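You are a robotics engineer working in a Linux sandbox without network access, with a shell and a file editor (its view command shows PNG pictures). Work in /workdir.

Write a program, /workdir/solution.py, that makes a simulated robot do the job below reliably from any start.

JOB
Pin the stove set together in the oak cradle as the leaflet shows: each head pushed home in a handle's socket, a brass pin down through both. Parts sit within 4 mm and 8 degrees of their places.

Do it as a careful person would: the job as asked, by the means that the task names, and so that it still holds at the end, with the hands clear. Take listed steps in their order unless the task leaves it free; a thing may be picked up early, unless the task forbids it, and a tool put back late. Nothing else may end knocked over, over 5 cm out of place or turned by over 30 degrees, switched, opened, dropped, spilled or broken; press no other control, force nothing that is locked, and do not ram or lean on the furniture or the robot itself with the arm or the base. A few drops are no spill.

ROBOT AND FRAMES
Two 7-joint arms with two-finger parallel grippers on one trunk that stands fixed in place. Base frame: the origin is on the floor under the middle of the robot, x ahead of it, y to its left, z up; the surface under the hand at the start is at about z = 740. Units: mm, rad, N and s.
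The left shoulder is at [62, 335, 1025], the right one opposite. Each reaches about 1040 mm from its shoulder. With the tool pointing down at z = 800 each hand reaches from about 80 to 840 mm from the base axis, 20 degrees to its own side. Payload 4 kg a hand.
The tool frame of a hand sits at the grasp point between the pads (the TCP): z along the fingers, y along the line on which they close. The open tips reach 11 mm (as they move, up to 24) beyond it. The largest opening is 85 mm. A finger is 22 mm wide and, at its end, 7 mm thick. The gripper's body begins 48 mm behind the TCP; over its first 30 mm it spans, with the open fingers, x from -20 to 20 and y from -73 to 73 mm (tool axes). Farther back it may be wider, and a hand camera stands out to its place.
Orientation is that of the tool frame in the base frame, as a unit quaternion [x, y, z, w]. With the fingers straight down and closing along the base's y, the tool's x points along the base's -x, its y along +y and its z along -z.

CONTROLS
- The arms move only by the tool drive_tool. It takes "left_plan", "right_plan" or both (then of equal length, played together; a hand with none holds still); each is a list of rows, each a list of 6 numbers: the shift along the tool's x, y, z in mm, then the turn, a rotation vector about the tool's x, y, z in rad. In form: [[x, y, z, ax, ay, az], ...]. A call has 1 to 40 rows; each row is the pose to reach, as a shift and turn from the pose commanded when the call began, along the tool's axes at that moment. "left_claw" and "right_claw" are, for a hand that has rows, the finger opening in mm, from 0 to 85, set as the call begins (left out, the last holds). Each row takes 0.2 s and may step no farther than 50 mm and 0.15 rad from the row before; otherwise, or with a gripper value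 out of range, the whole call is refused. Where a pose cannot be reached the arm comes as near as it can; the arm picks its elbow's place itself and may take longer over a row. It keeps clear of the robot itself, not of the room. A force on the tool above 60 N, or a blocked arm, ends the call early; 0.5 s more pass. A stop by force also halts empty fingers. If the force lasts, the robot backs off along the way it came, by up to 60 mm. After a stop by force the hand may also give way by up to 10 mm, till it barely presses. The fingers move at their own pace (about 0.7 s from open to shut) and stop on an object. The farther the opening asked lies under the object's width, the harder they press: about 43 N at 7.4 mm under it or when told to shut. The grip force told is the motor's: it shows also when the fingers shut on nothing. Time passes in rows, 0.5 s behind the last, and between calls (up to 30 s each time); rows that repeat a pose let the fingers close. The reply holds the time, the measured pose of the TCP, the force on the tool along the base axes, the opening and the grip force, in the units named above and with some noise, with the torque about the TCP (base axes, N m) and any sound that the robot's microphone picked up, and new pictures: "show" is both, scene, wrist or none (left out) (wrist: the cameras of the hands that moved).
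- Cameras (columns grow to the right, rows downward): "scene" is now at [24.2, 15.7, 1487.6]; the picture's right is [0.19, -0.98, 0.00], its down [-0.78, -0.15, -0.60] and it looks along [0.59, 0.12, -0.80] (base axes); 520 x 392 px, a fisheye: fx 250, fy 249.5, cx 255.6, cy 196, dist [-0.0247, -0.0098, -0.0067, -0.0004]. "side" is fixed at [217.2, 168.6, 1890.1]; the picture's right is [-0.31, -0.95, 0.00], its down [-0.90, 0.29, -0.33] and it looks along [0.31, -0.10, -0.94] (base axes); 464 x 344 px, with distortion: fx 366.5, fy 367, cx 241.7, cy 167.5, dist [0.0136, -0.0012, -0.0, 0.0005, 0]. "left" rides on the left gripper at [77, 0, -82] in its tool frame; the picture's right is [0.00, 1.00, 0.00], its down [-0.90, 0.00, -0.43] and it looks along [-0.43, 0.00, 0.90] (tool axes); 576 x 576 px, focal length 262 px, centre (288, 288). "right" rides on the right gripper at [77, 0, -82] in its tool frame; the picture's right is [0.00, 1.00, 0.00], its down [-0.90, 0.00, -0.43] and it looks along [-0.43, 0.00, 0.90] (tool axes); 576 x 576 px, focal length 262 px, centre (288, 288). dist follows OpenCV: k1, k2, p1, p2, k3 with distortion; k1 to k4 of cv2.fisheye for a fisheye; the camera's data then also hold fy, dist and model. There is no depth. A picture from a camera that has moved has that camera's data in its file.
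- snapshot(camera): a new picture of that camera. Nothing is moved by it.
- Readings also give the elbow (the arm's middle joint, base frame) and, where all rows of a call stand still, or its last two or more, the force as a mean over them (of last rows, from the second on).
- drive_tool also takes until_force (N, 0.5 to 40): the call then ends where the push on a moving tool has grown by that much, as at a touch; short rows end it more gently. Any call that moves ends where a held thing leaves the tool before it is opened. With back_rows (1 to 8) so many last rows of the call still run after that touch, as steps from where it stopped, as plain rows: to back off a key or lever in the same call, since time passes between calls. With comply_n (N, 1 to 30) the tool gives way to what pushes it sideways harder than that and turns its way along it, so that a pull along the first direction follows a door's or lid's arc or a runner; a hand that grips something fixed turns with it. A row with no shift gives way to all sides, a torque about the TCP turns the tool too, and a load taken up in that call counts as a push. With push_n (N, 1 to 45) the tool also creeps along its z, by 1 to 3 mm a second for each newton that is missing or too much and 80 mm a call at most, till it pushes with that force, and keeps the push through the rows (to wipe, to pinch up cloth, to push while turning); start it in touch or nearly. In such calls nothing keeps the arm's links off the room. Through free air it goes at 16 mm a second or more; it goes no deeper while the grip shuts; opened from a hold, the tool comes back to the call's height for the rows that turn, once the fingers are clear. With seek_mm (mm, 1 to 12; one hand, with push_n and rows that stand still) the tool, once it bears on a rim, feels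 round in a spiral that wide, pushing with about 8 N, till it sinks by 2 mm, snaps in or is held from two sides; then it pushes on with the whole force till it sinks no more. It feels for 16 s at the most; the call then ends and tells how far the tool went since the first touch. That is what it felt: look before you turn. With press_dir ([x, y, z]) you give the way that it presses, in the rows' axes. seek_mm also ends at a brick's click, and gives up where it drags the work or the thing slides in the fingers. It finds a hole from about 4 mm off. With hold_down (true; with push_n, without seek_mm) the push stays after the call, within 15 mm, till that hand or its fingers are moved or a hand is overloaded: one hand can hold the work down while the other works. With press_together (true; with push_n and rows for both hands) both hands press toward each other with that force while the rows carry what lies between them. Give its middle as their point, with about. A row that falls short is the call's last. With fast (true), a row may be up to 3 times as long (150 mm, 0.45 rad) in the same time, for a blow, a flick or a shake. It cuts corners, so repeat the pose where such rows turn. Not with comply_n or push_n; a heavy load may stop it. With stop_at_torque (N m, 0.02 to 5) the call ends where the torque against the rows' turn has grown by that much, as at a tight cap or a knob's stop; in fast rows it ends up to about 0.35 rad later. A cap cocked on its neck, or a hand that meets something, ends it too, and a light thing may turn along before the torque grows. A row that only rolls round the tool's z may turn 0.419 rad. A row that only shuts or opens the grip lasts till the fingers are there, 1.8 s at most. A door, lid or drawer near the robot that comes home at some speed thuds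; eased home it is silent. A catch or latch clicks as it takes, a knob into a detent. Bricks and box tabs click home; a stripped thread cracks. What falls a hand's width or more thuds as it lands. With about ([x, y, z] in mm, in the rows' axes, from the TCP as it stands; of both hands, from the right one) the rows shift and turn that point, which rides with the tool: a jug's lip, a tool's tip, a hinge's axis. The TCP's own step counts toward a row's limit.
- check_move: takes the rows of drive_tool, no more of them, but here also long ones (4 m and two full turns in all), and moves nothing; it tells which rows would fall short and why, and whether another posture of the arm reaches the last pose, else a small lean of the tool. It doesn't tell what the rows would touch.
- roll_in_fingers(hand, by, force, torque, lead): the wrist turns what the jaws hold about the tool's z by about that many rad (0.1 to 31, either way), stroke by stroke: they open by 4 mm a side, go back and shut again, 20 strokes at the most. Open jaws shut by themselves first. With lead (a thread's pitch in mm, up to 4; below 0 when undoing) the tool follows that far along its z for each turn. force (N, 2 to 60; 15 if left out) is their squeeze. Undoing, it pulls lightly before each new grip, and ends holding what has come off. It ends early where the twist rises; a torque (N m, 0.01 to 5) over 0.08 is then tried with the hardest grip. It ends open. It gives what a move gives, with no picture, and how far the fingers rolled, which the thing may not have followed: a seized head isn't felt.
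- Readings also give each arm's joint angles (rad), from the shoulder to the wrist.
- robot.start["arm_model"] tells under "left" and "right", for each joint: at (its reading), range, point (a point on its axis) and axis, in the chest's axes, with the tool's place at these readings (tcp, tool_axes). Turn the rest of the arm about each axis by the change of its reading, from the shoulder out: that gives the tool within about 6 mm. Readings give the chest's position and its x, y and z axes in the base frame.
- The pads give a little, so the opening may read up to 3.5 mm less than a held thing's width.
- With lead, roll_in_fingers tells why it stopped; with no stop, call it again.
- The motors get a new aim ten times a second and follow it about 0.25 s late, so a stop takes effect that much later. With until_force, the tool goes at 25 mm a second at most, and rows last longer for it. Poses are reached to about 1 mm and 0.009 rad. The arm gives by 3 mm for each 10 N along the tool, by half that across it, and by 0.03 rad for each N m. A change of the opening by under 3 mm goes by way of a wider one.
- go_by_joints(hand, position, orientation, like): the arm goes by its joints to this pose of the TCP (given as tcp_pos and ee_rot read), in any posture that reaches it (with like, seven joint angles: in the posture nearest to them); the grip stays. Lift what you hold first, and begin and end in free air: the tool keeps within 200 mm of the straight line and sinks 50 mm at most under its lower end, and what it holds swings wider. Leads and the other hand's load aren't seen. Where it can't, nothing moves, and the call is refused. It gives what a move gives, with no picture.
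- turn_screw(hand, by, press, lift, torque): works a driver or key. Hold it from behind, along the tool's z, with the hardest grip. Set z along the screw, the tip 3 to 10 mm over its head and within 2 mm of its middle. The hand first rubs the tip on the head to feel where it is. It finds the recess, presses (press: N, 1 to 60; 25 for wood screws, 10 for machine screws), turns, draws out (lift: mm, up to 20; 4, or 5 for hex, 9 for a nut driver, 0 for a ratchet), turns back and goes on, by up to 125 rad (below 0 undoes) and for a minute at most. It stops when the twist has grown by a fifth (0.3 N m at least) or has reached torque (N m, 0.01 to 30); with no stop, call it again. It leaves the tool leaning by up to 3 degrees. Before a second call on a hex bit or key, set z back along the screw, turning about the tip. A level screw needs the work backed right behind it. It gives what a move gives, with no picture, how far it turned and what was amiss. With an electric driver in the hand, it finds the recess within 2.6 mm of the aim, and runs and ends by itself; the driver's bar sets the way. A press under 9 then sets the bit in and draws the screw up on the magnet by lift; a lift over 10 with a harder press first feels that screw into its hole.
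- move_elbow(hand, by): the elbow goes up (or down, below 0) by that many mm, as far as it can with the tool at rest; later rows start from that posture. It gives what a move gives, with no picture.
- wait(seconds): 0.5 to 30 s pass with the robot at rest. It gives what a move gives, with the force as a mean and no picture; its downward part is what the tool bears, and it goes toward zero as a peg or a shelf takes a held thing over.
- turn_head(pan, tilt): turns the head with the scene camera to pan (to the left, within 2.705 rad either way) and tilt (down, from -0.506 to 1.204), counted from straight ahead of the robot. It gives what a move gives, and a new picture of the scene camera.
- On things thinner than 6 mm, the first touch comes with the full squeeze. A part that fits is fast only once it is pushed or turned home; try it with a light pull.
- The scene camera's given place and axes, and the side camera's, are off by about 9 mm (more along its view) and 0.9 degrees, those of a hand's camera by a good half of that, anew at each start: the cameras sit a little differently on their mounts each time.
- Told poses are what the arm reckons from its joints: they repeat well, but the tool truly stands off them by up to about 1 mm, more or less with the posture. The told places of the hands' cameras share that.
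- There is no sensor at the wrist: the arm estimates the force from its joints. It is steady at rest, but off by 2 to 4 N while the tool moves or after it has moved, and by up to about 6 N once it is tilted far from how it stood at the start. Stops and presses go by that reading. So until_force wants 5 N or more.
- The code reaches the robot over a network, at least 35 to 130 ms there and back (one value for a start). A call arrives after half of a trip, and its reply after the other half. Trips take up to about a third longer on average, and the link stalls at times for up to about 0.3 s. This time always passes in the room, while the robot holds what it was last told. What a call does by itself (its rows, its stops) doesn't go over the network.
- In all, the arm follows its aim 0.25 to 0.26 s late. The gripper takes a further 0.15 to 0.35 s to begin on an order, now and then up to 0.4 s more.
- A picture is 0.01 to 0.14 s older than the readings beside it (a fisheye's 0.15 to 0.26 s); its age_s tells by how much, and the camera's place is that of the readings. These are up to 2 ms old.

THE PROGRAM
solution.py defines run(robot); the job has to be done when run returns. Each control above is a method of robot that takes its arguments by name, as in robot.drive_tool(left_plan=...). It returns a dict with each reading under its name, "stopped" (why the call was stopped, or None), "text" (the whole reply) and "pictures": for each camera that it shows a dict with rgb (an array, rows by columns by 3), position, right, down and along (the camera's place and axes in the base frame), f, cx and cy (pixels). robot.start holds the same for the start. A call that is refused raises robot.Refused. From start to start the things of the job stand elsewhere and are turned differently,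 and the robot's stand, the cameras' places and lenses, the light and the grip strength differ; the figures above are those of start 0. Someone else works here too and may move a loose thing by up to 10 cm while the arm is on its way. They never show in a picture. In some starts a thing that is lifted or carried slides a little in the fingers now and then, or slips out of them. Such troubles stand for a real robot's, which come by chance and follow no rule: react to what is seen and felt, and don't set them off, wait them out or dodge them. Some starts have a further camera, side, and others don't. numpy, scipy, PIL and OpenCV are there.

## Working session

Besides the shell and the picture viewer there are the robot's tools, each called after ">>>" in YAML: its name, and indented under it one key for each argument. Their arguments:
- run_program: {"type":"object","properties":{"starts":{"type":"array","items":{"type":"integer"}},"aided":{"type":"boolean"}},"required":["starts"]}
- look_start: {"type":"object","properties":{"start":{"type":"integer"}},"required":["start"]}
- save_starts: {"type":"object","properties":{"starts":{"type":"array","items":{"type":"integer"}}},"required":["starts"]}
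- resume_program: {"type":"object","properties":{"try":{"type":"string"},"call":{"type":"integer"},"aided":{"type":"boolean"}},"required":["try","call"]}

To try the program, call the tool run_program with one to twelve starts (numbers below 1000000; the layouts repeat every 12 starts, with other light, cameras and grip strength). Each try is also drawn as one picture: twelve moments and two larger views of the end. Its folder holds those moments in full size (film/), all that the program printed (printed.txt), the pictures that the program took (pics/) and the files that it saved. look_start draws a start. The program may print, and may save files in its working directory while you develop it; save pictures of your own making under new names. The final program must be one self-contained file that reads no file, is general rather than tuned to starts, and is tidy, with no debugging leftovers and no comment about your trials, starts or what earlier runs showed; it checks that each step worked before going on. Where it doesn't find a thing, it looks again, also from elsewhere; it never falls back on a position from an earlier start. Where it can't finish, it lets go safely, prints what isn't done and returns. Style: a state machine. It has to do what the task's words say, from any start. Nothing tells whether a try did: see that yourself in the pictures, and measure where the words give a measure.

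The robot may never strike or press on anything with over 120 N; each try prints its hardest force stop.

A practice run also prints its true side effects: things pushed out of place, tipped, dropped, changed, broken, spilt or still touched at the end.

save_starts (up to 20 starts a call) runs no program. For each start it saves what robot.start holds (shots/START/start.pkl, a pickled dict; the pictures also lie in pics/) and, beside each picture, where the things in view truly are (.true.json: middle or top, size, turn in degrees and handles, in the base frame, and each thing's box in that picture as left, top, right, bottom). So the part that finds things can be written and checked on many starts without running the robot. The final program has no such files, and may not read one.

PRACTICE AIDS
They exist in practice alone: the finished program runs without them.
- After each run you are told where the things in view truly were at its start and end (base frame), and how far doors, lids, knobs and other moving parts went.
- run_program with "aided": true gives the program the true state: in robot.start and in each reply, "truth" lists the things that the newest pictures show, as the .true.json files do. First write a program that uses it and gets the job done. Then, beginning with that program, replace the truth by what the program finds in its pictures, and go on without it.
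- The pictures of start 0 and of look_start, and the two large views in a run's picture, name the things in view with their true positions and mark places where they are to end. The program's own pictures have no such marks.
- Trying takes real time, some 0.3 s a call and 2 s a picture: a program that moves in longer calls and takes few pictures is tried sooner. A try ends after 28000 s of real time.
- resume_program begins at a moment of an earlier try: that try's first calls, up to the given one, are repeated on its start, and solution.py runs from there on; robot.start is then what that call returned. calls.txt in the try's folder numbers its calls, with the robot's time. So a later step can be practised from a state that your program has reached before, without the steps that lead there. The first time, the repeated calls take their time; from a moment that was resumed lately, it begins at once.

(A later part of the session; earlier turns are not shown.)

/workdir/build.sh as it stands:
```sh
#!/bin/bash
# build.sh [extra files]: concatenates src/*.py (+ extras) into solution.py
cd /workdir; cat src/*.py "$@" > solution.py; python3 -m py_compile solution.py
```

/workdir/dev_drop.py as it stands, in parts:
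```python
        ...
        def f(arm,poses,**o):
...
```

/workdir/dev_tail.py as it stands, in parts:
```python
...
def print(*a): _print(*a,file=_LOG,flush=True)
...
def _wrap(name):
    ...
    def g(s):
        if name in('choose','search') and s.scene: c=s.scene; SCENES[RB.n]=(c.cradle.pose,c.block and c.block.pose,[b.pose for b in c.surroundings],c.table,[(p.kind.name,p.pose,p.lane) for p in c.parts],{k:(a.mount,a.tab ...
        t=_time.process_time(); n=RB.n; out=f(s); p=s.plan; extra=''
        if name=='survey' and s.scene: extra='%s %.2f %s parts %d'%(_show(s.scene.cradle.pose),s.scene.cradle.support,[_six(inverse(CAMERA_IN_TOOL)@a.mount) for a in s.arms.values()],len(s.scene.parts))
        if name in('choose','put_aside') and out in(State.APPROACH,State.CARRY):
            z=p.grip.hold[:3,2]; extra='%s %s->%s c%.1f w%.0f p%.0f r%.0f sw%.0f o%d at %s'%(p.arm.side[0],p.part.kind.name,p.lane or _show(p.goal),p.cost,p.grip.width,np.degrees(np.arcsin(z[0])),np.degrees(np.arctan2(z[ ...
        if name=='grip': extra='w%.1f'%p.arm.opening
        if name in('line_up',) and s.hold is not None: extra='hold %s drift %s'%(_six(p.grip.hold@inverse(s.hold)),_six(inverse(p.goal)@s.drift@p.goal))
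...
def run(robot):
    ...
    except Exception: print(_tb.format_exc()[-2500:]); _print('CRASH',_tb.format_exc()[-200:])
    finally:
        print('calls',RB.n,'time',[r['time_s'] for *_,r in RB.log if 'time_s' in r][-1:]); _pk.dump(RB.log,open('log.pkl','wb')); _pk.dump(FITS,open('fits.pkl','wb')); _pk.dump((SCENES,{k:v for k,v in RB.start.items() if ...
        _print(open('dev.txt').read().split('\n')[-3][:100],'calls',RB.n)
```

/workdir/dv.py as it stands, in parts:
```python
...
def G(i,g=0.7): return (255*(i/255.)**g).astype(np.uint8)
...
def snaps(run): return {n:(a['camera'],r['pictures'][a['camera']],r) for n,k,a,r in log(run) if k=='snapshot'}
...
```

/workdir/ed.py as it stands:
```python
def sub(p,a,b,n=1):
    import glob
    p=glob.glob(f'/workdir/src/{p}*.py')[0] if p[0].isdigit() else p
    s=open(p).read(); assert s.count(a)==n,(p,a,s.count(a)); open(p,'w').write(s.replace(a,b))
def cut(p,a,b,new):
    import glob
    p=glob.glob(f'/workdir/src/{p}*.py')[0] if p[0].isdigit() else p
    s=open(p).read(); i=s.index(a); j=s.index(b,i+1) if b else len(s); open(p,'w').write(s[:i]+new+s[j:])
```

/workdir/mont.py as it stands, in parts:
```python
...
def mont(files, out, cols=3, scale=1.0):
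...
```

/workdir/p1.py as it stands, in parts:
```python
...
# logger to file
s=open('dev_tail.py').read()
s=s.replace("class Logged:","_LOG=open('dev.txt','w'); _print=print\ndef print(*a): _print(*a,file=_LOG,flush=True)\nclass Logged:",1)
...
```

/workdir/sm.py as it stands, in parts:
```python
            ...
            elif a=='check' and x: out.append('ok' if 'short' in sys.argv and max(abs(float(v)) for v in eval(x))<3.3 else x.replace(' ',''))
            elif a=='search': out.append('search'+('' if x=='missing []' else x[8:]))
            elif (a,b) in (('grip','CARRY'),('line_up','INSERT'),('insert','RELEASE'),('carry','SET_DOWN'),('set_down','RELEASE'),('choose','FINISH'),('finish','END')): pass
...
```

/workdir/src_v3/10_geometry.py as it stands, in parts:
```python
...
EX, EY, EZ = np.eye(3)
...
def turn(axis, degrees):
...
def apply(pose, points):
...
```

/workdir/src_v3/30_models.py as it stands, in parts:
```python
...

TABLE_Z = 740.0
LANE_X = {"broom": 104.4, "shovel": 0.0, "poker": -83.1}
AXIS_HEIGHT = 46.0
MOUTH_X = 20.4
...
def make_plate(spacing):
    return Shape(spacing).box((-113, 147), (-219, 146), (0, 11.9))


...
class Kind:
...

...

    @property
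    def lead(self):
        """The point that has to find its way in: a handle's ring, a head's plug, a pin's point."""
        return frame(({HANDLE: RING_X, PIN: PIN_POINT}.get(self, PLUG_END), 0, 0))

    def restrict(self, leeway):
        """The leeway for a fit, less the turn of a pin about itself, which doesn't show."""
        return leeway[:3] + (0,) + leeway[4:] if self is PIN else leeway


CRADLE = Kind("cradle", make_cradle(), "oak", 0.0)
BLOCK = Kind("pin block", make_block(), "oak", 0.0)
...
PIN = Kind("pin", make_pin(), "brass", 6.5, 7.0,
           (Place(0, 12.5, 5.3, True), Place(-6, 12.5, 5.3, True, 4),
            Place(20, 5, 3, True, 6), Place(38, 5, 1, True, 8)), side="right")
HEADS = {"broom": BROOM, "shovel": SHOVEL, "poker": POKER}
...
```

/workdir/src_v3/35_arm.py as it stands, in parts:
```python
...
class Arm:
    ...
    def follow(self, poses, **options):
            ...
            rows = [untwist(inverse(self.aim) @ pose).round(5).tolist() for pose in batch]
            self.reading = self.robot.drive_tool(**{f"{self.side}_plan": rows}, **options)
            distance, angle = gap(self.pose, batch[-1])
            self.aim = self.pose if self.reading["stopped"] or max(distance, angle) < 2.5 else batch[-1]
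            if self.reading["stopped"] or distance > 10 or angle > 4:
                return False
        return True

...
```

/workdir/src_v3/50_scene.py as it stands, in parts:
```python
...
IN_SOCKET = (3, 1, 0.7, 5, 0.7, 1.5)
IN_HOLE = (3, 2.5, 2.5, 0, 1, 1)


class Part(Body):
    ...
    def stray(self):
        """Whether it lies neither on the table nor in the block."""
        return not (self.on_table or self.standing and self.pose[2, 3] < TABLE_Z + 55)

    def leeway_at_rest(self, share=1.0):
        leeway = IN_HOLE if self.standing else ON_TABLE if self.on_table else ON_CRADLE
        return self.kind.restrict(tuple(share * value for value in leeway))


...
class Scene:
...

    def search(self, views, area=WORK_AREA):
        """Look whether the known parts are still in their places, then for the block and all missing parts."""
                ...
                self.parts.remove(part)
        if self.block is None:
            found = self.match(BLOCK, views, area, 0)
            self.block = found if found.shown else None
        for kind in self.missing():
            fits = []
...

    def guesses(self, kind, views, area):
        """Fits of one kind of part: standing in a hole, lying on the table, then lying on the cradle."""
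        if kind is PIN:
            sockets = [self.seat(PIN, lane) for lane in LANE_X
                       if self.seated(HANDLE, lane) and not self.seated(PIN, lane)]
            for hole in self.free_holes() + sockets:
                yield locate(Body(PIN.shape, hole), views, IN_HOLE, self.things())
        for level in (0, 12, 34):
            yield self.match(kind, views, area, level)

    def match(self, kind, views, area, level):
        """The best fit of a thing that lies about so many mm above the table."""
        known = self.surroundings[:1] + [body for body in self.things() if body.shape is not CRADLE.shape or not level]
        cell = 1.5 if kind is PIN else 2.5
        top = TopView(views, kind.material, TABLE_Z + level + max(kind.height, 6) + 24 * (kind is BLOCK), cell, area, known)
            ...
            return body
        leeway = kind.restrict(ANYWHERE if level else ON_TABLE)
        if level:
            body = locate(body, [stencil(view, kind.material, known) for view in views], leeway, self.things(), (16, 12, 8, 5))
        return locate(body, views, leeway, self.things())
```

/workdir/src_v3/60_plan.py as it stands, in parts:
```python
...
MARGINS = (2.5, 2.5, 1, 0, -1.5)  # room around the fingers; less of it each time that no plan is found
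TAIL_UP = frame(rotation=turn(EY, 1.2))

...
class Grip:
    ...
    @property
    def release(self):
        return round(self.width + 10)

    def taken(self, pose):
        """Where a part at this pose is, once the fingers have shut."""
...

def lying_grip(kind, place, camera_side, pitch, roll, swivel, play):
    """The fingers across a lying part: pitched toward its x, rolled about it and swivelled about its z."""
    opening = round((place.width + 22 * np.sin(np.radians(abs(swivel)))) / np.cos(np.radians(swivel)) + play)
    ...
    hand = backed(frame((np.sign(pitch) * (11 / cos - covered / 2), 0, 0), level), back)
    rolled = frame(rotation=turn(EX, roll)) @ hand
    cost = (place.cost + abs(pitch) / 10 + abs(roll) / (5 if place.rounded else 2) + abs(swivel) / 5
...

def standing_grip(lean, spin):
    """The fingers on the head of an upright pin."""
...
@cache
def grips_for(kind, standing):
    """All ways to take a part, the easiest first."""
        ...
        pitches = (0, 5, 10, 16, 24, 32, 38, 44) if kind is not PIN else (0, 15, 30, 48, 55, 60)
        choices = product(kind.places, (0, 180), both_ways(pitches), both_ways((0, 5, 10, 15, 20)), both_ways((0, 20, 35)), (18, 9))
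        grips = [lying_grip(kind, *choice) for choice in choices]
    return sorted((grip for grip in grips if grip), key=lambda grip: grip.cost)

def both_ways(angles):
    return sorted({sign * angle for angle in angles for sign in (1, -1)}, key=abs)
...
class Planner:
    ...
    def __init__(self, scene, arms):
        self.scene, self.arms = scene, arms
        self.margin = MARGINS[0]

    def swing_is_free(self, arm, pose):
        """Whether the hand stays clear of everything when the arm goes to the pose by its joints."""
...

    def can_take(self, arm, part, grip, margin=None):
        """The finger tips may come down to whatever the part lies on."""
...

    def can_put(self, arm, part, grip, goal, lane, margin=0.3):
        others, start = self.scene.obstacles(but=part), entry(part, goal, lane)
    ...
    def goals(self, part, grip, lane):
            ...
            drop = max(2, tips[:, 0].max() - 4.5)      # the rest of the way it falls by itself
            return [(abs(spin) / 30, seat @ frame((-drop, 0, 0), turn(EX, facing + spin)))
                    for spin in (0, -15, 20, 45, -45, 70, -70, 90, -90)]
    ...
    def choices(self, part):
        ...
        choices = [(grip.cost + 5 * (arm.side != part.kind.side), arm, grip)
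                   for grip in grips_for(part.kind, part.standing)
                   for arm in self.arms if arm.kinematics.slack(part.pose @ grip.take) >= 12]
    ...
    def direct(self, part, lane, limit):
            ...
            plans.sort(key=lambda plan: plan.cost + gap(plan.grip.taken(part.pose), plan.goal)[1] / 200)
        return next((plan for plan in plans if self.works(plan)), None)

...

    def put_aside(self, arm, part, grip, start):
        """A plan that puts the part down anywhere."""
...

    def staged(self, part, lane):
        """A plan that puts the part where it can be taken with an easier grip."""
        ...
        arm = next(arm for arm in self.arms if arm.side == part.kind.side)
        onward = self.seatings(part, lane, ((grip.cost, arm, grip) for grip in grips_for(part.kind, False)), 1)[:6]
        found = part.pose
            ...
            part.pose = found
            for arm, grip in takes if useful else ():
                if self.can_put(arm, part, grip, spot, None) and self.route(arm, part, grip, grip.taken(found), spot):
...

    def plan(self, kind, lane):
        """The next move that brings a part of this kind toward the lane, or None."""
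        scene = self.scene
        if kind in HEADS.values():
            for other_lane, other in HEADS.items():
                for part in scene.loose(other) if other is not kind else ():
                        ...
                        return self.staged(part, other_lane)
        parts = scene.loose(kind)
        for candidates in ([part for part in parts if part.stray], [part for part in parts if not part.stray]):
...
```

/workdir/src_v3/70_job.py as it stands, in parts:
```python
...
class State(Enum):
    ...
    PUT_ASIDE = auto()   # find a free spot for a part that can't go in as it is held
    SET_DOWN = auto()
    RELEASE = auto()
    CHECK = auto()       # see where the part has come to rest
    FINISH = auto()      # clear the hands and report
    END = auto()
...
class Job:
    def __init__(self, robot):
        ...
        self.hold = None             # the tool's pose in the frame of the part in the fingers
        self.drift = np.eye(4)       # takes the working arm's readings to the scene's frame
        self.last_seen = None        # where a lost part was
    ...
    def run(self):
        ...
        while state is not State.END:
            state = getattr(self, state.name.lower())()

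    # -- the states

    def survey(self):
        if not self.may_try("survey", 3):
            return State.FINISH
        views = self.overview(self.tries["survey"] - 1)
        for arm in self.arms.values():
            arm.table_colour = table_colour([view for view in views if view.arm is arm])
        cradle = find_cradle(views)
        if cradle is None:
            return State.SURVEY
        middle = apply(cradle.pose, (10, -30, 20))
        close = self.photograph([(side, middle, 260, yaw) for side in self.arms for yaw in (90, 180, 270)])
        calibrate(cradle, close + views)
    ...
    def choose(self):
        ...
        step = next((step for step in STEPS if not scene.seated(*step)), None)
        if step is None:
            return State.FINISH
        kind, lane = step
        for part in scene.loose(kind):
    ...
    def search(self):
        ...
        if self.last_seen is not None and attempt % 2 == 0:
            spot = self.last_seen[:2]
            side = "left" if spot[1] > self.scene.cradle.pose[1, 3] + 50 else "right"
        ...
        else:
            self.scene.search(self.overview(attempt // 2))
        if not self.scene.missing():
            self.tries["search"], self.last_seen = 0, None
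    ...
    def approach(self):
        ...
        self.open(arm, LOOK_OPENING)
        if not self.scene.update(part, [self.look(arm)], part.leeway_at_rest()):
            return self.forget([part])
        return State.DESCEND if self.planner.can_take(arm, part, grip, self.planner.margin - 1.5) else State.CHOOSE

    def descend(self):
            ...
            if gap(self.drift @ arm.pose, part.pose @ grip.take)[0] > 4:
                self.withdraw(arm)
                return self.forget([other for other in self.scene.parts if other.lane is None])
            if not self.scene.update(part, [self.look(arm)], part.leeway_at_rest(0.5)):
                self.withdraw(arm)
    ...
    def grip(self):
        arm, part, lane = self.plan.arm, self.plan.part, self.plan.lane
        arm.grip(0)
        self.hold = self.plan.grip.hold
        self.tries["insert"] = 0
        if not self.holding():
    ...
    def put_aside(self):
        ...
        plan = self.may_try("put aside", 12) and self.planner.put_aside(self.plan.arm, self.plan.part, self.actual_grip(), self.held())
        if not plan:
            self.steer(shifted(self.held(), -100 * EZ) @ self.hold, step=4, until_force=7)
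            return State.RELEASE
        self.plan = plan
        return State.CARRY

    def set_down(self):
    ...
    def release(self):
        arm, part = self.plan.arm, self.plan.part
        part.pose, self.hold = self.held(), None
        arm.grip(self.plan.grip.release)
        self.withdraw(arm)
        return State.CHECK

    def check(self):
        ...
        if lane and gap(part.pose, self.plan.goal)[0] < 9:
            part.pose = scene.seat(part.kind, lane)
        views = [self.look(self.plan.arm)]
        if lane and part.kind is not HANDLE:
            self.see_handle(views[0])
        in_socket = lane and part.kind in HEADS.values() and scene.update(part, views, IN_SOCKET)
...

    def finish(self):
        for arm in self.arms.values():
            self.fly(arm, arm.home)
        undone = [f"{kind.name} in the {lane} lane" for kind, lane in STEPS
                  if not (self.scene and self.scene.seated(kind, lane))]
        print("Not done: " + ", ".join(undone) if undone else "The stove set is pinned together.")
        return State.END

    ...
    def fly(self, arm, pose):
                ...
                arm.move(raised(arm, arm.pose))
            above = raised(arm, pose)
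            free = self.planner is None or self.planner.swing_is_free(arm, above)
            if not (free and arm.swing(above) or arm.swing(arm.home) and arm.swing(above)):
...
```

```bash
cd /workdir && cat > e1.py <<'E'
from ed import *
# refused calls
sub('35','''            self.reading = self.robot.drive_tool(**{f"{self.side}_plan": rows}, **options)
''','''            try:
                self.reading = self.robot.drive_tool(**{f"{self.side}_plan": rows}, **options)
            except self.robot.Refused:
                return False
''')
# models
sub('30','TABLE_Z = 740.0\n','TABLE_Z = 740.0\nPLATE_TOP = 11.9\n')
sub('30','(-219, 146), (0, 11.9))','(-219, 146), (0, PLATE_TOP))')
sub('30','''(Place(0, 12.5, 5.3, True), Place(-6, 12.5, 5.3, True, 4),
            Place(20, 5, 3, True, 6), Place(38, 5, 1, True, 8)), side="right")''','''(Place(0, 12.5, 6.9, True), Place(-6, 12.5, 6.9, True, 4),
            Place(20, 5, 4.4, True, 6), Place(38, 5, 2.2, True, 8)), side="right")''')
sub('30','''    @property
    def lead(self):''','''    def flattened(self, pose, level=TABLE_Z):
        return self.lying(pose[0, 3], pose[1, 3], heading(pose[:3, 0]), level)

    @property
    def lead(self):''')
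# scene
cut('50','''    @property
    def on_table(self):''','''    @property
    def stray''','''    @property
    def roll(self):
        """By how many degrees it lies turned about its x."""
        return 0 if self.kind is PIN else np.degrees(np.arctan2(self.pose[2, 1], self.pose[2, 2]))

    def lies_flat(self, level):
        flat = self.kind.flattened(self.pose, level)
        tilt = angle_between(flat[:3, 0], self.pose[:3, 0])
        return abs(flat[2, 3] - self.pose[2, 3]) < 3.5 and tilt < (10 if self.kind is PIN else 3) and abs(self.roll) < 15

''')
sub('50','not (self.on_table or self.standing','not (self.lies_flat(TABLE_Z) or self.standing')
sub('50','''        leeway = IN_HOLE if self.standing else ON_TABLE if self.on_table else ON_CRADLE
''','''        flat = self.lies_flat(TABLE_Z) or self.lies_flat(TABLE_Z + PLATE_TOP)
        leeway = IN_HOLE if self.standing else ON_TABLE if flat else ON_CRADLE
''')
sub('50','''    def search(self, views''','''    def still_there(self, part, views, leeway):
        """Like update, but a part that the pictures can't show counts as there."""
        edges = sum(len(part.outline(view, self.things(but=part))[0]) for view in views)
        return edges < 30 or self.update(part, views, leeway)

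    def search(self, views''')
cut('50','''        if self.block is None:''','''        for kind in self.missing():''','''        seen = self.block and locate(self.block, views, ON_TABLE, self.things(but=self.block))
        if not seen or seen.seen > 200 and not seen.shown:
            found = self.match(BLOCK, views, area, 0, ON_TABLE)
            self.block = found if found.shown else self.block
''')
cut('50','''    def guesses(self''','''        known = ''','''    def guesses(self, kind, views, area):
        """Fits of one kind of part: in the block, on the table, in a seat, then anywhere on the cradle."""
        for hole in self.free_holes() if kind is PIN else ():
            yield locate(Body(PIN.shape, hole), views, IN_HOLE, self.things())
        yield self.match(kind, views, area, 0, ON_TABLE)
        for lane in LANE_X:
            if (kind, lane) in STEPS and not self.seated(kind, lane) and (kind is HANDLE or self.seated(HANDLE, lane)):
                yield locate(Body(kind.shape, self.seat(kind, lane)), views, SEATED[kind], self.things())
        for level, leeway in ((PLATE_TOP, ON_TABLE), (PLATE_TOP, ANYWHERE), (34, ANYWHERE)):
            yield self.match(kind, views, area, level, leeway)

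    def match(self, kind, views, area, level, leeway):
        """The best fit of a thing that lies about so many mm above the table."""
''')
sub('50','''        leeway = kind.restrict(ANYWHERE if level else ON_TABLE)
        if level:
''','''        leeway = kind.restrict(leeway)
        if level or kind is PIN:
''')
sub('50','''IN_HOLE = (3, 2.5, 2.5, 0, 1, 1)
''','''IN_HOLE = (3, 2.5, 2.5, 0, 1, 1)
SEATED = {HANDLE: IN_SADDLES, PIN: IN_HOLE, **dict.fromkeys(HEADS.values(), IN_SOCKET)}
''')
# plan
sub('60','def lying_grip(kind, place, camera_side, pitch, roll, swivel, play):\n    """The fingers across a lying part: pitched toward its x, rolled about it and swivelled about its z."""',
 'def lying_grip(kind, own_roll, place, camera_side, pitch, roll, swivel, play):\n    """The fingers across a lying part: pitched toward its x, rolled about it and swivelled about the vertical."""')
cut('60','''    rolled = frame(rotation=turn(EX, roll)) @ hand''','''def standing_grip''','''    take = frame(rotation=turn(EX, -own_roll) @ turn(EZ, swivel) @ turn(EX, roll)) @ hand
    rolled = roll - own_roll if place.rounded and kind is not PIN else 90 * round((roll - own_roll) / 90)
    cost = (place.cost + abs(pitch) / 10 + abs(roll) / (5 if place.rounded else 2) + abs(swivel) / 5
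            + PLAYS[play] + 8 * (camera_side != 0))
    return Grip(cost, place.width, opening, middle @ take, middle @ frame(rotation=turn(EX, rolled)) @ hand)


''')
sub('60','TAIL_UP = ','PLAYS = {18: 0, 9: 2, 5: 5}      # by how much the open fingers are wider than the part, and the cost of that\nTAIL_UP = ')
sub('60','def grips_for(kind, standing):','def grips_for(kind, standing=False, own_roll=0):')
sub('60','''both_ways((0, 20, 35)), (18, 9))
        grips = [lying_grip(kind, *choice) for choice in choices]''','''
                          both_ways((0, 20, 35)), PLAYS)
        grips = [lying_grip(kind, own_roll, *choice) for choice in choices]''')
sub('60','both_ways((0, 5, 10, 15, 20)), \n','both_ways((0, 5, 10, 15, 20)),\n')
sub('60','''    def taken(self, pose):''','''    def setting_down(self, part, spot):
        """A part that is held on its side is put down nearly so; it then topples onto the spot."""
        roll = np.degrees(np.arctan2(self.hold[1, 2], -self.hold[2, 2]))
        if abs(roll) < 35 or part.kind is PIN:
            return spot
        pose = spot @ frame(rotation=turn(EX, np.sign(roll) * 22 - roll))
        return shifted(pose, EZ * (TABLE_Z - lowest(part.shape, pose)))

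    def taken(self, pose):''')
sub('60','''        self.margin = MARGINS[0]
''','''        self.margin = MARGINS[0]
        self.misses = []      # the tool's poses at which taking a part has failed
''')
cut('60','''    def can_take(self''','''    def can_put''','''    def can_take(self, arm, part, grip, leniency=0.0):
        """The finger tips may come down to whatever the part lies on."""
        pose, taken = part.pose @ grip.take, grip.taken(part.pose)
        above, others = lifted(part, taken) @ grip.hold, self.scene.things(but=part)
        if not (lowest(make_hand(grip.opening), pose) > TABLE_Z - 1 - leniency and arm.reaches(pose)
                and self.passes(arm, shifted(pose, 3.5 * EZ), grip.opening, self.scene.obstacles(), self.margin - leniency)
                and arm.reaches(above) and abs(arm.kinematics.posture(above)[6]) < ROLL_LIMIT):
            return False
        before, after = (clearance(part.shape, shifted(at, 3 * EZ), others, 1) for at in (part.pose, taken))
        return (after > before - 2 and sum(np.less(gap(pose, miss), (6, 12)).all() for miss in self.misses) < 2
                and not (part.stray and self.margin > 2 and self.way_out(part, grip, taken) is None))

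''')
sub('60','''            return [(abs(spin) / 30, seat''','''            lean = max(0, angle_between(grip.hold[:3, 2], EX) - 36) / 4
            return [(lean + abs(spin) / 30, seat''')
sub('60','for grip in grips_for(part.kind, part.standing)','for grip in grips_for(part.kind, part.standing, 20 * round(part.roll / 20) * (abs(part.roll) > 20))')
cut('60','''    def put_aside(self''','''    def staged''','''    def move_to(self, arm, part, grip, start, spot):
        """A plan that puts the part down on the spot, or None."""
        goal = grip.setting_down(part, spot)
        works = self.can_put(arm, part, grip, goal, None) and self.route(arm, part, grip, start, goal)
        return Plan(arm, part, grip, goal) if works else None

    def put_aside(self, arm, part, grip, start):
        """A plan that puts the part down anywhere."""
        return first(self.move_to(arm, part, grip, start, spot) for spot in islice(self.spots(part), 200))

''')
cut('60','''            for arm, grip in takes if useful''','''    def plan(self''','''            if useful and (plan := first(self.move_to(arm, part, grip, grip.taken(found), spot) for arm, grip in takes)):
                return plan
        return first(self.put_aside(arm, part, grip, grip.taken(found)) for arm, grip in takes if part.stray)

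''')
sub('60','grips_for(part.kind, False)','grips_for(part.kind)')
sub('60','return next((plan for plan in plans if self.works(plan)), None)','return first(plan for plan in plans if self.works(plan))')
sub('60','def both_ways(','def first(things):\n    return next(filter(None, things), None)\n\n\ndef both_ways(')
cut('60','''        if kind in HEADS.values():
            for other_lane''','''        parts = scene.loose(kind)''','''        for other, other_lane in STEPS if kind in HEADS.values() else ():
            for part in scene.loose(other) if other is not kind and not scene.seated(other, other_lane) else ():
                in_the_way = clearance(kind.shape, scene.seat(kind, lane), [part], 18) < 18
                if in_the_way and (plan := self.staged(part, other_lane)):
                    return plan
''')
# job
cut('70','''            spot = self.last_seen[:2]''','''        else:
            self.scene.search(self.overview''','''            spot = np.r_[self.last_seen[:2], TABLE_Z]
            side = "left" if spot[1] > self.scene.cradle.pose[1, 3] + 50 else "right"
            distance = 220 if self.scene.missing() == [PIN] and attempt != 2 else 300
            yaws = (80 + 12 * attempt, 170 + 12 * attempt)
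            views = self.photograph([(side, spot + turn(EZ, yaw) @ (0, aside * distance, 0), distance, yaw)
                                     for yaw in yaws for aside in (0.35, -0.35)])
            self.scene.search(views, (spot[:2] - 320, spot[:2] + 320))
''')
sub('70','''        if not self.scene.update(part, [self.look(arm)], part.leeway_at_rest()):
            return self.forget([part])
        return State.DESCEND if self.planner.can_take(arm, part, grip, self.planner.margin - 1.5) else State.CHOOSE''','''        if not self.scene.still_there(part, [self.look(arm)], part.leeway_at_rest()):
            return self.forget([part])
        return State.DESCEND if self.planner.can_take(arm, part, grip, leniency=1.5) else State.CHOOSE''')
sub('70','''                self.withdraw(arm)
                return self.forget([other for other in self.scene.parts if other.lane is None])
            if not self.scene.update(''','''                self.planner.misses.append(part.pose @ grip.take)
                self.withdraw(arm)
                return self.forget([part])
            if not self.scene.still_there(''')
sub('70','''        arm.grip(0)
        self.hold = self.plan.grip.hold
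''','''        arm.grip(0)
        self.hold, self.took_at = self.plan.grip.hold, part.pose @ self.plan.grip.take
''')
sub('70','''        self.drift = np.eye(4)       # takes''','''        self.took_at = None          # the tool's pose when they shut
        self.drift = np.eye(4)       # takes''')
sub('70','''        part.pose, self.hold = self.held(), None
        arm.grip(self.plan.grip.release)
        self.withdraw(arm)
        return self.forget([part])''','''        part.pose, self.hold = self.held(), None
        self.planner.misses.append(self.took_at)
        arm.grip(self.plan.grip.release)
        self.withdraw(arm)
        return self.forget([part])''')
sub('70','''            part.pose = scene.seat(part.kind, lane)
''','''            part.pose = scene.seat(part.kind, lane)
        elif not lane and not part.standing:
            part.pose = part.kind.flattened(part.pose)
''')
E
python3 e1.py && ./build.sh && cat t26.py | head -40
```

```text
from t17 import *
arms=[Arm(RB,'left'),Arm(RB,'right')]
sc=scene_for(0); P=Planner(sc,arms)
for kind,lane in STEPS[:-1]:
    q=sc.loose(kind)[0]; q.pose=sc.seat(kind,lane); q.lane=lane
pin=sc.loose(PIN)[0]; rng=np.random.default_rng(0); res=[]
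print(len(grips_for(PIN,False)),len(grips_for(HANDLE,False)))
while len(res)<30:
    x,y,yaw=rng.uniform(-105,140),rng.uniform(-210,60),rng.uniform(0,360)
    pin.pose=PIN.lying(638+x,89+y,yaw,752.6)
    if clearance(PIN.shape,pin.pose,sc.obstacles(but=pin),5)<-0.1: continue
    pin.pose=PIN.lying(638+x,89+y,yaw,752.3)
    t=time.time(); got=None
    for m in (2.5,0):
        got=next(((m,a.side[0],round(g.cost,1),g.width) for c,a,g in P.choices(pin) if P.can_take(a,pin,g,m)),None)
        if got: break
    res.append(got); print(round(x),round(y),round(yaw),got,'%.1f'%(time.time()-t),end=' | ')
print(sum(r is not None for r in res))
```

```bash
cd /workdir && cat > e2.py <<'E'
from ed import *
sub('50','        if level or kind is PIN:\n','        if level:\n')
sub('50','''    def search(self, views''','''    def review(self, views):
        """Look whether the parts in the lanes still sit; those that follow one that doesn't are loose too."""
        for lane in LANE_X:
            parts = [part for kind in (HANDLE, HEADS[lane], PIN) if (part := self.seated(kind, lane))]
            while parts and self.still_there(parts[0], views, SEATED[parts[0].kind]) and self.sits(parts[0], lane):
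                parts.pop(0)
            for part in parts:
                print(f"the {part.kind.name} in the {lane} lane has to be looked for again")
                self.parts.remove(part)

    def search(self, views''')
sub('50',"those that follow one that doesn't are loose too.","one that doesn't is forgotten, with all that follow it.")
sub('70','''    SET_DOWN = auto()
''','''    SET_DOWN = auto()
    LOWER = auto()       # with no better way left, let the part down where it is
''')
sub('70','''    FINISH = auto() ''','''    INSPECT = auto()     # look over all lanes, before the pins and after them
    FINISH = auto() ''')
sub('70','''            state = getattr(self, state.name.lower())()
''','''            try:
                state = getattr(self, state.name.lower())()
            except Exception as error:      # whatever goes wrong, the hands have to end empty and clear
                print(f"{state.name} failed: {error!r}")
                state = self.fallback(state)

    def fallback(self, failed):
        if failed is State.FINISH:
            return State.END
        if self.hold is not None and failed not in (State.LOWER, State.RELEASE):
            return State.LOWER
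        if not self.may_try("fallback", 5):
            return State.FINISH
        return State.CHOOSE if self.planner else State.SURVEY
''')
sub('70','''        if step is None:
            return State.FINISH
''','''        if step in ((PIN, "broom"), None) and self.may_try(("inspect", step), 1):
            return State.INSPECT
        if step is None:
            return State.FINISH
''')
sub('70','''        if not plan:
            self.steer(shifted(self.held(), -100 * EZ) @ self.hold, step=4, until_force=7)
            return State.RELEASE
        self.plan = plan
        return State.CARRY
''','''        self.plan = plan or self.plan
        return State.CARRY if plan else State.LOWER
''')
sub('70','''    def release(self):''','''    def lower(self):
        height = lowest(self.plan.part.shape, self.held()) - TABLE_Z
        self.steer(shifted(self.held(), -(height + 8) * EZ) @ self.hold, step=4, until_force=7)
        return State.RELEASE

    def release(self):''')
sub('70','''    def finish(self):
        for arm in self.arms.values():
            self.fly(arm, arm.home)
        undone = [f"{kind.name} in the {lane} lane" for kind, lane in STEPS
                  if not (self.scene and self.scene.seated(kind, lane))]
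        print("Not done: " + ", ".join(undone) if undone else "The stove set is pinned together.")
''','''    def inspect(self):
        targets = apply(self.scene.cradle.pose, [(10, y, AXIS_HEIGHT) for y in (-50, 50)])
        self.scene.review(self.photograph([("right", target, 230, 180) for target in targets]))
        return State.CHOOSE

    def finish(self):
        undone = [f"{kind.name} in the {lane} lane" for kind, lane in STEPS
                  if not (self.scene and self.scene.seated(kind, lane))]
        print("Not done: " + ", ".join(undone) if undone else "The stove set is pinned together.")
        for arm in self.arms.values():
            self.fly(arm, arm.home)
''')
sub('70','''            above = raised(arm, pose)
''','''            above = raised(arm, pose) if arm.reaches(raised(arm, pose), 0) else pose
''')
sub('dev_tail.py',"    finally:\n","    finally:\n",1)
sub('dev_tail.py',"t=_time.process_time(); n=RB.n; out=f(s); p=s.plan; extra=''","""t=_time.process_time(); n=RB.n
        try: out=f(s)
        except Exception: print(_tb.format_exc()[-1500:]); raise
        p=s.plan; extra=''
        if name=='inspect': extra=' '.join(str(np.round(s.scene.offset(q,q.lane),1).tolist()).replace(' ','') for q in s.scene.parts if q.lane)""")
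sub('dev_tail.py',"_print(open('dev.txt').read().split('\\n')[-3][:100],'calls',RB.n)","_print([l[:100] for l in open('dev.txt') if l.startswith(('The st','Not done'))],'calls',RB.n)")
sub('sm.py',"            elif a=='search':","            elif a=='inspect': out.append('insp')\n            elif a=='search':")
E
python3 e2.py && ./build.sh && sed -i 's/P.can_take(a,pin,g,m)/P.can_take(a,pin,g,2.5-m)/' t26.py && sed -n 1,40p t17.py
```

```text
from core import *
from lay import SHIFT
import time,sys
class RB: start=pickle.load(open('shots/0/start.pkl','rb'))
LF=[(198,-29),(195,-40),(192,-35),(192,-4),(185,12),(198,-29),(199,-28),(171,-24),(172,0),(198,-30),(182,-7),(186,-44)]
def scene_for(s):
    dx,dy=SHIFT.get(s,(0,0)); sc=Scene.__new__(Scene); sc.cradle=Body(CRADLE.shape,frame((638.1+dx,88.9+dy,740))); sc.surroundings=[Body(make_leaflet(),sc.cradle.pose@frame((*LF[s],0))),Body(make_walls(),sc.cradle.pose@frame((399,-623,0)))]
    sc.table=ConvexHull([(228+dx,-530+dy),(1032+dx,-530+dy),(1032+dx,652+dy),(228+dx,652+dy)]).equations
    sc.block=Body(BLOCK.shape,frame((512.3+dx,-270+dy,740),turn(EZ,90))); sc.parts=[Part(b.kind,b.pose) for b in truth_bodies(s) if b.kind is not PIN]
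    for h in sc.free_holes(): sc.parts.append(Part(PIN,h))
    return sc
def desc(p):
    g=p.grip; T=p.part.pose@g.take; D=p.goal@g.hold; z=g.hold[:3,2]
    return '%s%s c%.1f x%.0f p%.0f r%.0f sw%.0f o%d t%.0f/%.0f s%.0f/%.0f'%(p.arm.side[0],'' if p.lane else '*STAGE(%d,%d,%d)'%(*p.goal[:2,3],heading(p.goal[:3,0])),p.cost,(g.hold@frame((0,0,16)))[0,3],np.degrees(np.arcsin(z[0])),np.degrees(np.arctan2(z[1],-z[2])),gap(g.take,g.hold)[1],g.opening,angle_between(T[:3,2],-EZ),angle_between(D[:3,2],-EZ),p.arm.kinematics.slack(T),p.arm.kinematics.slack(D))
if __name__=='__main__':
  arms=[Arm(RB,'left'),Arm(RB,'right')]
  for s in range(12):
    sc=scene_for(s); P=Planner(sc,arms); print(s,len(sc.parts))
    for kind,lane in STEPS:
        for k in range(3):
            t=time.time(); p=P.plan(kind,lane)
            if not p: print('   ',kind.name[:3],lane,'NONE %.1fs'%(time.time()-t)); break
            if kind in (HANDLE,BROOM,PIN) and lane=='broom' or p.cost>1 and kind is not PIN or time.time()-t>2 or not p.lane: print('   ',p.part.kind.name[:3],lane,desc(p),'%.1fs'%(time.time()-t))
            p.part.pose=sc.seat(kind,lane) if p.lane else p.goal; p.part.lane=p.lane
            if p.lane: break
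        if not p or not p.lane: q=sc.loose(kind)[0]; q.pose=sc.seat(kind,lane); q.lane=lane
```

```bash
cd /workdir && cat > t28.py <<'E'
from t17 import *
arms=[Arm(RB,'left'),Arm(RB,'right')]
for s in range(12):
    sc=scene_for(s); P=Planner(sc,arms); out=[]; t=time.time()
    for kind,lane in STEPS:
        for k in range(3):
            p=P.plan(kind,lane)
            if not p: out.append('NONE'); break
            out.append('%s%s%.0f'%(p.arm.side[0],'' if p.lane else '*',p.cost))
            p.part.pose=sc.seat(kind,lane) if p.lane else p.goal; p.part.lane=p.lane
            if p.lane: break
        if not p or not p.lane: q=sc.loose(kind)[0]; q.pose=sc.seat(kind,lane); q.lane=lane
    print(s,' '.join(out),'%.0fs'%(time.time()-t))
E
cat core.py | head -8; python3 t28.py & python3 t26.py; wait
```

```text
"""dev: loads the sources and gives helpers"""
import glob
from dv import *
for _f in sorted(glob.glob('/workdir/src/*.py')): exec(compile(open(_f).read(),_f,'exec'))
class FA:
    def __init__(s,side,six=None):
        s.side=side; s.mount=CAMERA_IN_TOOL@(twist(np.array(six)) if six is not None else np.eye(4))
def arms0():
3128 14082
51 -137 15 (2.5, 'r', 1.5, 12.5) 1.1 | -32 -96 10 (2.5, 'r', 1.0, 12.5) 0.1 | -75 -29 233 None 20.2 | 46 -106 359 (2.5, 'r', 1.5, 12.5) 0.1 | 135 -25 234 None 6.5 | 64 -105 49 (2.5, 'r', 1.5, 12.5) 0.1 | 72 -68 112 (2.5, 'r', 8.5, 5) 0.2 | 14 30 336 (0, 'l', 18.0, 5) 9.8 | -17 -56 116 None 18.2 | 41 -119 141 (2.5, 'r', 1.0, 12.5) 0.1 | -46 27 21 None 19.5 | 90 -148 19 None 5.9 | -6 -156 33 (2.5, 'r', 16.0, 5) 2.5 | 37 -129 242 (2.5, 'r', 10.5, 12.5) 0.7 | -56 44 131 (0, 'r', 13.0, 5) 9.3 | -79 -40 334 (2.5, 'r', 15.0, 5) 3.0 | 3 48 180 None 14.1 | -1 -43 358 None 13.5 | 127 -86 273 None 4.2 | 17 -67 283 (0, 'r', 7.0, 12.5) 7.2 | 122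 51 5 (0, 'l', 13.5, 5) 3.9 | 107 55 345 None 5.9 | -69 53 320 None 19.4 | 96 -80 84 None 7.1 | 91 39 96 None 8.7 | 27 -90 335 (2.5, 'r', 7.5, 5) 0.2 | 81 -72 334 (2.5, 'r', 5.5, 12.5) 0.1 | -21 -94 348 (2.5, 'r', 7.5, 12.5) 0.9 | 33 -140 87 (2.5, 'r', 10.5, 5) 0.7 | 113 -149 45 None 10.9 | 17
0 r3 r0 r0 l2 l0 l0 r2 r1 r0 36s
1 r3 r0 r0 l*0 l1 l0 l0 r2 r1 r0 32s
2 r4 r0 r0 l2 l0 l0 r3 r2 r0 28s
3 r8 r1 r0 l4 l*0 l0 l0 r3 r2 r0 27s
4 r4 r0 r0 l2 l0 l0 r3 r2 r0 29s
5 r3 r0 r0 l1 l0 l0 r2 r1 r0 28s
6 r4 r0 r0 l2 l0 l0 r3 r2 r0 28s
7 r4 r0 r0 l*0 l4 l*0 l0 l0 r2 r1 r0 31s
8 r6 r0 r0 l*0 l1 l0 l0 r3 r2 r0 29s
9 r3 r0 r0 l*0 l7 l0 l0 r2 r1 r0 29s
10 r5 r1 r0 l*0 l2 l0 l0 r3 r2 r0 30s
11 r4 r0 r0 l6 l0 l0 r2 r0 r0 31s
```

```bash
cd /workdir && ./build.sh dev_tail.py
```

```text
(no output)
```

>>> run_program:
  starts: [12,15,19,23]

```text
start 12: the program ran to its end; ended at 588 s after 263 calls; force stops 0; side effects: none; picture: runs/015_start12/film.png
truly, at the start (base frame, mm): socket handle middle [696.0, -196.0, 751.0], turned 2.0 degrees; poker head middle [433.0, 380.0, 749.0], turned -72.0 degrees; brass pin middle [512.0, -226.0, 770.0], turned -90.0 degrees; socket handle middle [677.0, -272.0, 751.0], turned -6.0 degrees; shovel head middle [629.0, 377.0, 752.0], turned -86.0 degrees; brass pin middle [512.0, -269.0, 771.0], turned -90.0 degrees; socket handle middle [604.0, -382.0, 751.0], turned -5.0 degrees; stove broom head middle [802.0, 537.0, 752.0], turned -87.0 degrees; brass pin middle [513.0, -314.0, 771.0], turned -90.0 degrees
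truly, at the end (base frame, mm): socket handle middle [638.0, -6.0, 786.0], turned -90.0 degrees; poker head middle [568.0, 164.0, 785.0], turned -90.0 degrees; brass pin middle [556.0, 89.0, 788.0], turned -119.0 degrees; socket handle middle [555.0, -6.0, 786.0], turned -90.0 degrees; shovel head middle [638.0, 162.0, 785.0], turned -90.0 degrees; socket handle middle [742.0, -6.0, 786.0], turned -90.0 degrees; stove broom head middle [743.0, 163.0, 785.0], turned -90.0 degrees; brass pin middle [743.0, 88.0, 788.0], turned -120.0 degrees
['The stove set is pinned together.\n'] calls 263

start 15: the program ran to its end; ended at 690 s after 317 calls; force stops 0; side effects: none; picture: runs/015_start15/film.png
truly, at the start (base frame, mm): socket handle middle [698.0, -159.0, 751.0], turned 2.0 degrees; poker head middle [673.0, 318.0, 749.0], turned -120.0 degrees; brass pin middle [562.0, -226.0, 770.0], turned -90.0 degrees; socket handle middle [752.0, -240.0, 751.0], turned 5.0 degrees; shovel head middle [446.0, 220.0, 752.0], turned 55.0 degrees; brass pin middle [562.0, -270.0, 771.0], turned -90.0 degrees; socket handle middle [717.0, -364.0, 751.0], turned 5.0 degrees; stove broom head middle [856.0, 516.0, 752.0], turned -10.0 degrees; brass pin middle [563.0, -314.0, 771.0], turned -90.0 degrees
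truly, at the end (base frame, mm): socket handle middle [792.0, -7.0, 786.0], turned -90.0 degrees; poker head middle [616.0, 164.0, 785.0], turned -90.0 degrees; brass pin middle [605.0, 88.0, 788.0], turned -120.0 degrees; socket handle middle [605.0, -6.0, 786.0], turned -90.0 degrees; shovel head middle [688.0, 161.0, 785.0], turned -90.0 degrees; brass pin middle [688.0, 88.0, 788.0], turned -120.0 degrees; socket handle middle [688.0, -7.0, 786.0], turned -90.0 degrees; stove broom head middle [794.0, 163.0, 785.0], turned -91.0 degrees; brass pin middle [793.0, 88.0, 788.0], turned -46.0 degrees
['The stove set is pinned together.\n'] calls 317

start 19: the program ran to its end; ended at 689 s after 311 calls; force stops 0; side effects: none; picture: runs/015_start19/film.png
truly, at the start (base frame, mm): socket handle middle [693.0, -260.0, 751.0], turned 6.0 degrees; poker head middle [678.0, 232.0, 749.0], turned -59.0 degrees; brass pin middle [562.0, -326.0, 770.0], turned -90.0 degrees; socket handle middle [704.0, -347.0, 751.0], turned -10.0 degrees; shovel head middle [440.0, 123.0, 752.0], turned 8.0 degrees; brass pin middle [562.0, -370.0, 771.0], turned -90.0 degrees; socket handle middle [752.0, -477.0, 751.0], turned -16.0 degrees; stove broom head middle [931.0, 372.0, 752.0], turned 37.0 degrees; brass pin middle [563.0, -414.0, 771.0], turned -90.0 degrees
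truly, at the end (base frame, mm): socket handle middle [792.0, -107.0, 786.0], turned -90.0 degrees; poker head middle [617.0, 64.0, 785.0], turned -90.0 degrees; brass pin middle [605.0, -12.0, 788.0], turned -120.0 degrees; socket handle middle [688.0, -107.0, 786.0], turned -90.0 degrees; shovel head middle [689.0, 61.0, 785.0], turned -90.0 degrees; brass pin middle [688.0, -12.0, 788.0], turned -120.0 degrees; socket handle middle [605.0, -107.0, 786.0], turned -90.0 degrees; stove broom head middle [792.0, 64.0, 785.0], turned -90.0 degrees; brass pin middle [791.0, -12.0, 788.0], turned -119.0 degrees
['The stove set is pinned together.\n'] calls 311

start 23: the program ran to its end; ended at 597 s after 271 calls; force stops 0; side effects: none; picture: runs/015_start23/film.png
truly, at the start (base frame, mm): socket handle middle [661.0, -205.0, 751.0], turned -2.0 degrees; poker head middle [516.0, 356.0, 749.0], turned -91.0 degrees; brass pin middle [512.0, -276.0, 770.0], turned -90.0 degrees; socket handle middle [748.0, -307.0, 751.0], turned -3.0 degrees; shovel head middle [657.0, 378.0, 752.0], turned -90.0 degrees; brass pin middle [512.0, -319.0, 771.0], turned -90.0 degrees; socket handle middle [761.0, -428.0, 751.0], turned 13.0 degrees; stove broom head middle [793.0, 387.0, 752.0], turned 105.0 degrees; brass pin middle [513.0, -364.0, 771.0], turned -90.0 degrees; stove set leaflet middle [916.0, -1.0, 873.0], turned -89.0 degrees
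truly, at the end (base frame, mm): socket handle middle [742.0, -56.0, 786.0], turned -90.0 degrees; poker head middle [566.0, 114.0, 785.0], turned -89.0 degrees; socket handle middle [638.0, -57.0, 786.0], turned -90.0 degrees; shovel head middle [638.0, 111.0, 785.0], turned -90.0 degrees; socket handle middle [555.0, -56.0, 786.0], turned -90.0 degrees; stove broom head middle [743.0, 114.0, 785.0], turned -91.0 degrees
['The stove set is pinned together.\n'] calls 271
```

```bash
cd /workdir && python3 sm.py 015 short && grep -h -A0 "inspect>" runs/015*/dev.txt | cut -c1-260; grep -B8 "inspect>" runs/015_start23/dev.txt | tail -10 | cut -c1-100
```

```text
015_start12 S0.88 |rHA ok |rHA ok |rHA ok |lBR ok |lSH ok |lPO ok #164:choose>INSPECT insp |rPI ok |rPI ok |rPI ok #246:choose>INSPECT the pin in the shovel lane has to be looked for again insp #251:choose>SEARCH search OK calls 263 time [587.6]
015_start15 S0.90 |rHA(c5.5) ok |rHA ok |rHA ok |lBR(c4.2) [-3.9,0.5,1.9] |lBR |lBR #128:grip>INSERT ok |lPO*stage |lSH ok |lPO STOP183(left tool) search |lPO ok #221:choose>INSPECT insp |rPI ok |rPI ok |rPI ok #300:choose>INSPECT the pin in the shovel lane has to be looked for again insp #305:choose>SEARCH search OK calls 317 time [690.3]
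015_start19 S0.89 |rHA ok |rHA ok |rHA ok |lBR*stage |lBR(c4.4) #120:descend>SEARCH search |lBR(c4.4) ok |lPO*stage |lSH ok |lPO ok #217:choose>INSPECT insp |rPI ok |rPI ok |rPI ok #294:choose>INSPECT the pin in the shovel lane has to be looked for again insp #299:choose>SEARCH search OK calls 311 time [688.5]
015_start23 S0.87 |rHA(c4.5) ok |rHA ok |rHA [-0.7,0.9,3.6] |lBR(c5.1) ok |lSH ok |lPO ok #169:choose>INSPECT insp |rPI ok |rPI ok |rPI ok #254:choose>INSPECT the pin in the shovel lane has to be looked for again insp #259:choose>SEARCH search OK calls 271 time [597.1]
#164-170 inspect>CHOOSE [0.9,0.5,0.9] [0.5,0.2,0.4] [-0.7,0.9,0.6] [-0.8,0.6,0.3] [-0.7,0.2,0.2] [1.5,0.4,0.8] cpu1
--
#246-250 inspect>CHOOSE [0.4,0.9,1.1] [0.5,0.8,0.5] [-0.5,1.2,0.5] [-0.5,0.6,0.4] [-0.6,0.3,0.2] [2.0,0.5,1.0] [0.4,0.4,0.3] [0.1,0.3,0.1] cpu2
--
#221-226 inspect>CHOOSE [0.9,0.7,2.0] [0.8,0.4,0.5] [-0.6,1.0,0.5] [-0.7,0.3,0.1] [-0.6,1.0,0.7] [1.9,0.4,1.0] cpu2
--
#300-304 inspect>CHOOSE [0.8,1.0,2.6] [0.1,0.5,0.3] [-0.7,1.0,0.3] [-0.7,0.3,0.2] [-0.4,1.1,0.9] [-0.6,0.4,0.6] [-0.1,0.2,0.2] [1.9,0.6,1.5] cpu3
--
#217-223 inspect>CHOOSE [0.9,0.4,0.5] [-0.7,0.1,0.6] [-0.6,0.6,0.3] [-0.8,0.5,0.2] [1.5,0.7,0.7] [-1.2,0.2,3.5] cpu4
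--
#294-298 inspect>CHOOSE [2.3,0.8,1.1] [-0.8,0.5,0.5] [-0.7,0.5,0.5] [-0.5,0.4,0.3] [1.9,1.1,0.7] [0.2,0.9,0.5] [-0.5,0.3,0.2] [-1.7,0.2,4.5] cpu5
--
#169-175 inspect>CHOOSE [-0.0,0.6,0.4] [2.2,0.9,1.2] [-0.7,0.8,0.3] [-0.6,0.9,0.6] [-0.8,0.6,0.4] [1.1,0.3,1.2] cpu4
--
#254-258 inspect>CHOOSE [-0.3,0.9,1.7] [2.3,1.3,1.4] [-0.9,1.1,0.5] [-0.3,0.2,0.4] [-0.8,0.7,0.5] [0.8,0.5,1.4] [-1.1,1.4,0.1] [-1.3,1.2,0.3] cpu5
--
     fit#112 pin v256 0.86/84 [-2.1,-0.1,-0.7,-0.0,-0.2,0.0] x2
     fit#113 han v256 0.77/304 [0.1,-0.2,0.0,-0.6,-0.0,-0.1] x2
     fit#114 sho v256 0.76/379 [0.1,0.1,-0.3,-0.0,0.2,-0.1] x2
     fit#115 pin v256 0.81/84 [-0.3,-0.2,0.1,-0.0,0.1,0.0] x2
the pin in the shovel lane has to be looked for again
     fit#116 han v256 0.79/326 [-0.0,0.4,0.0,0.5,0.0,-0.0] x2
     fit#117 pok v256 0.88/325 [-0.0,0.4,0.1,-0.5,0.3,-0.0] x2
     fit#118 pin v256 0.88/88 [-0.9,-0.1,0.7,0.0,0.1,0.0] x2
#254-258 inspect>CHOOSE [-0.3,0.9,1.7] [2.3,1.3,1.4] [-0.9,1.1,0.5] [-0.3,0.2,0.4] [-0.8,0.7,0.5] [0
```

```bash
cd /workdir && cat dv.py | head -40; grep -n "descend>SEARCH" -B6 -A3 runs/015_start19/dev.txt | cut -c1-170
```

```text
import pickle, cv2, numpy as np
from mont import mont
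def G(i,g=0.7): return (255*(i/255.)**g).astype(np.uint8)
def load(run): return pickle.load(open(f'runs/{run}/shots.pkl','rb'))
def bgr(s): return np.ascontiguousarray(s[2]['pictures'][s[1]]['rgb'][...,::-1])
def label(im,t):
    im=im.copy(); cv2.putText(im,str(t),(4,16),0,0.55,(0,255,255),1,cv2.LINE_AA); return im
def log(run): return pickle.load(open(f'runs/{run}/log.pkl','rb'))
def snaps(run): return {n:(a['camera'],r['pictures'][a['camera']],r) for n,k,a,r in log(run) if k=='snapshot'}
def sheet(run,ns,out='v/a.png',cols=3,scale=0.8):
    s=snaps(run); mont([label(G(np.ascontiguousarray(s[n][1]['rgb'][...,::-1])),n) for n in ns],out,cols,scale)
56-     fit#33 bro v109 0.95/84 [0.3,1.2,-0.2,0.4,-0.1,0.5]
57-#109-111 set_down>RELEASE [0.4,-0.4,1.1,-0.1,-0.3,-0.2] F[-1.0, -1.0, -0.0] cpu0
58-     fit#34 bro v115 0.81/227 [-0.0,0.1,0.9,-0.1,0.7,-0.4]
59-#116-115 choose>APPROACH l broom head->broom c4.4 w26 p16 r10 sw0 o44 at [810.5, 470.0, 753.2][44.4, 0.7, -0.1] cpu2
60-     fit#35 bro v119 0.81/226 [0.4,-0.3,-0.7,-1.0,-1.3,-0.2]
61-     fit#36 bro v123 0.32/128 [-1.5,4.7,0.0,0.0,-0.0,-0.1]
62:#120-125 descend>SEARCH  cpu0
63-     fit#37 sho v129 0.87/67 [0.2,1.0,-0.0,-0.0,-0.0,-0.2] x4
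64-     fit#38 han v129 0.00/0 [0.0,0.0,0.0,0.0,0.0,0.0] x4
65-     fit#39 han v129 0.00/0 [0.0,0.0,0.0,0.0,0.0,0.0] x4
```

```bash
cd /workdir && grep -n "descend>SEARCH" -A14 runs/015_start19/dev.txt | tail -11| cut -c1-170; python3 - <<'E'
from dv import *
s=snaps('015_start23'); s2=snaps('015_start19')
ims=[np.ascontiguousarray(s[n][1]['rgb'][...,::-1]) for n in (256,258)]+[np.ascontiguousarray(s2[n][1]['rgb'][...,::-1]) for n in (119,123)]
mont([G(i) for i in ims],'v/a.png',2,0.9)
E
```

```text
66-     fit#40 han v129 0.00/0 [0.0,0.0,0.0,0.0,0.0,0.0] x4
67-     fit#41 pok v129 0.86/287 [-0.3,1.0,-0.1,-0.2,0.1,0.7] x4
68-     fit#42 pin v129 0.00/0 [0.0,0.0,0.0,0.0,0.0,0.0] x4
69-     fit#43 pin v129 0.00/0 [0.0,0.0,0.0,0.0,0.0,0.0] x4
70-     fit#44 pin v129 0.00/0 [0.0,0.0,0.0,0.0,0.0,0.0] x4
71-     fit#45 pin v129 0.00/0 [0.0,0.0,0.0,0.0,0.0,0.0] x4
72-     fit#46 bro v129 0.85/719 [-1.8,2.0,-0.4,-2.0,-0.2,0.8] x4
73-#126-135 search>CHOOSE missing [] cpu1
74-#136-135 choose>APPROACH l broom head->broom c4.4 w26 p24 r10 sw0 o44 at [836.7, 393.2, 751.9][44.8, -0.2, -2.0] cpu2
75-     fit#47 bro v139 0.82/228 [0.0,-0.1,-0.3,-2.4,-0.3,0.3]
76-     fit#48 bro v143 0.89/128 [0.2,-0.0,0.1,0.0,0.0,-0.6]
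```

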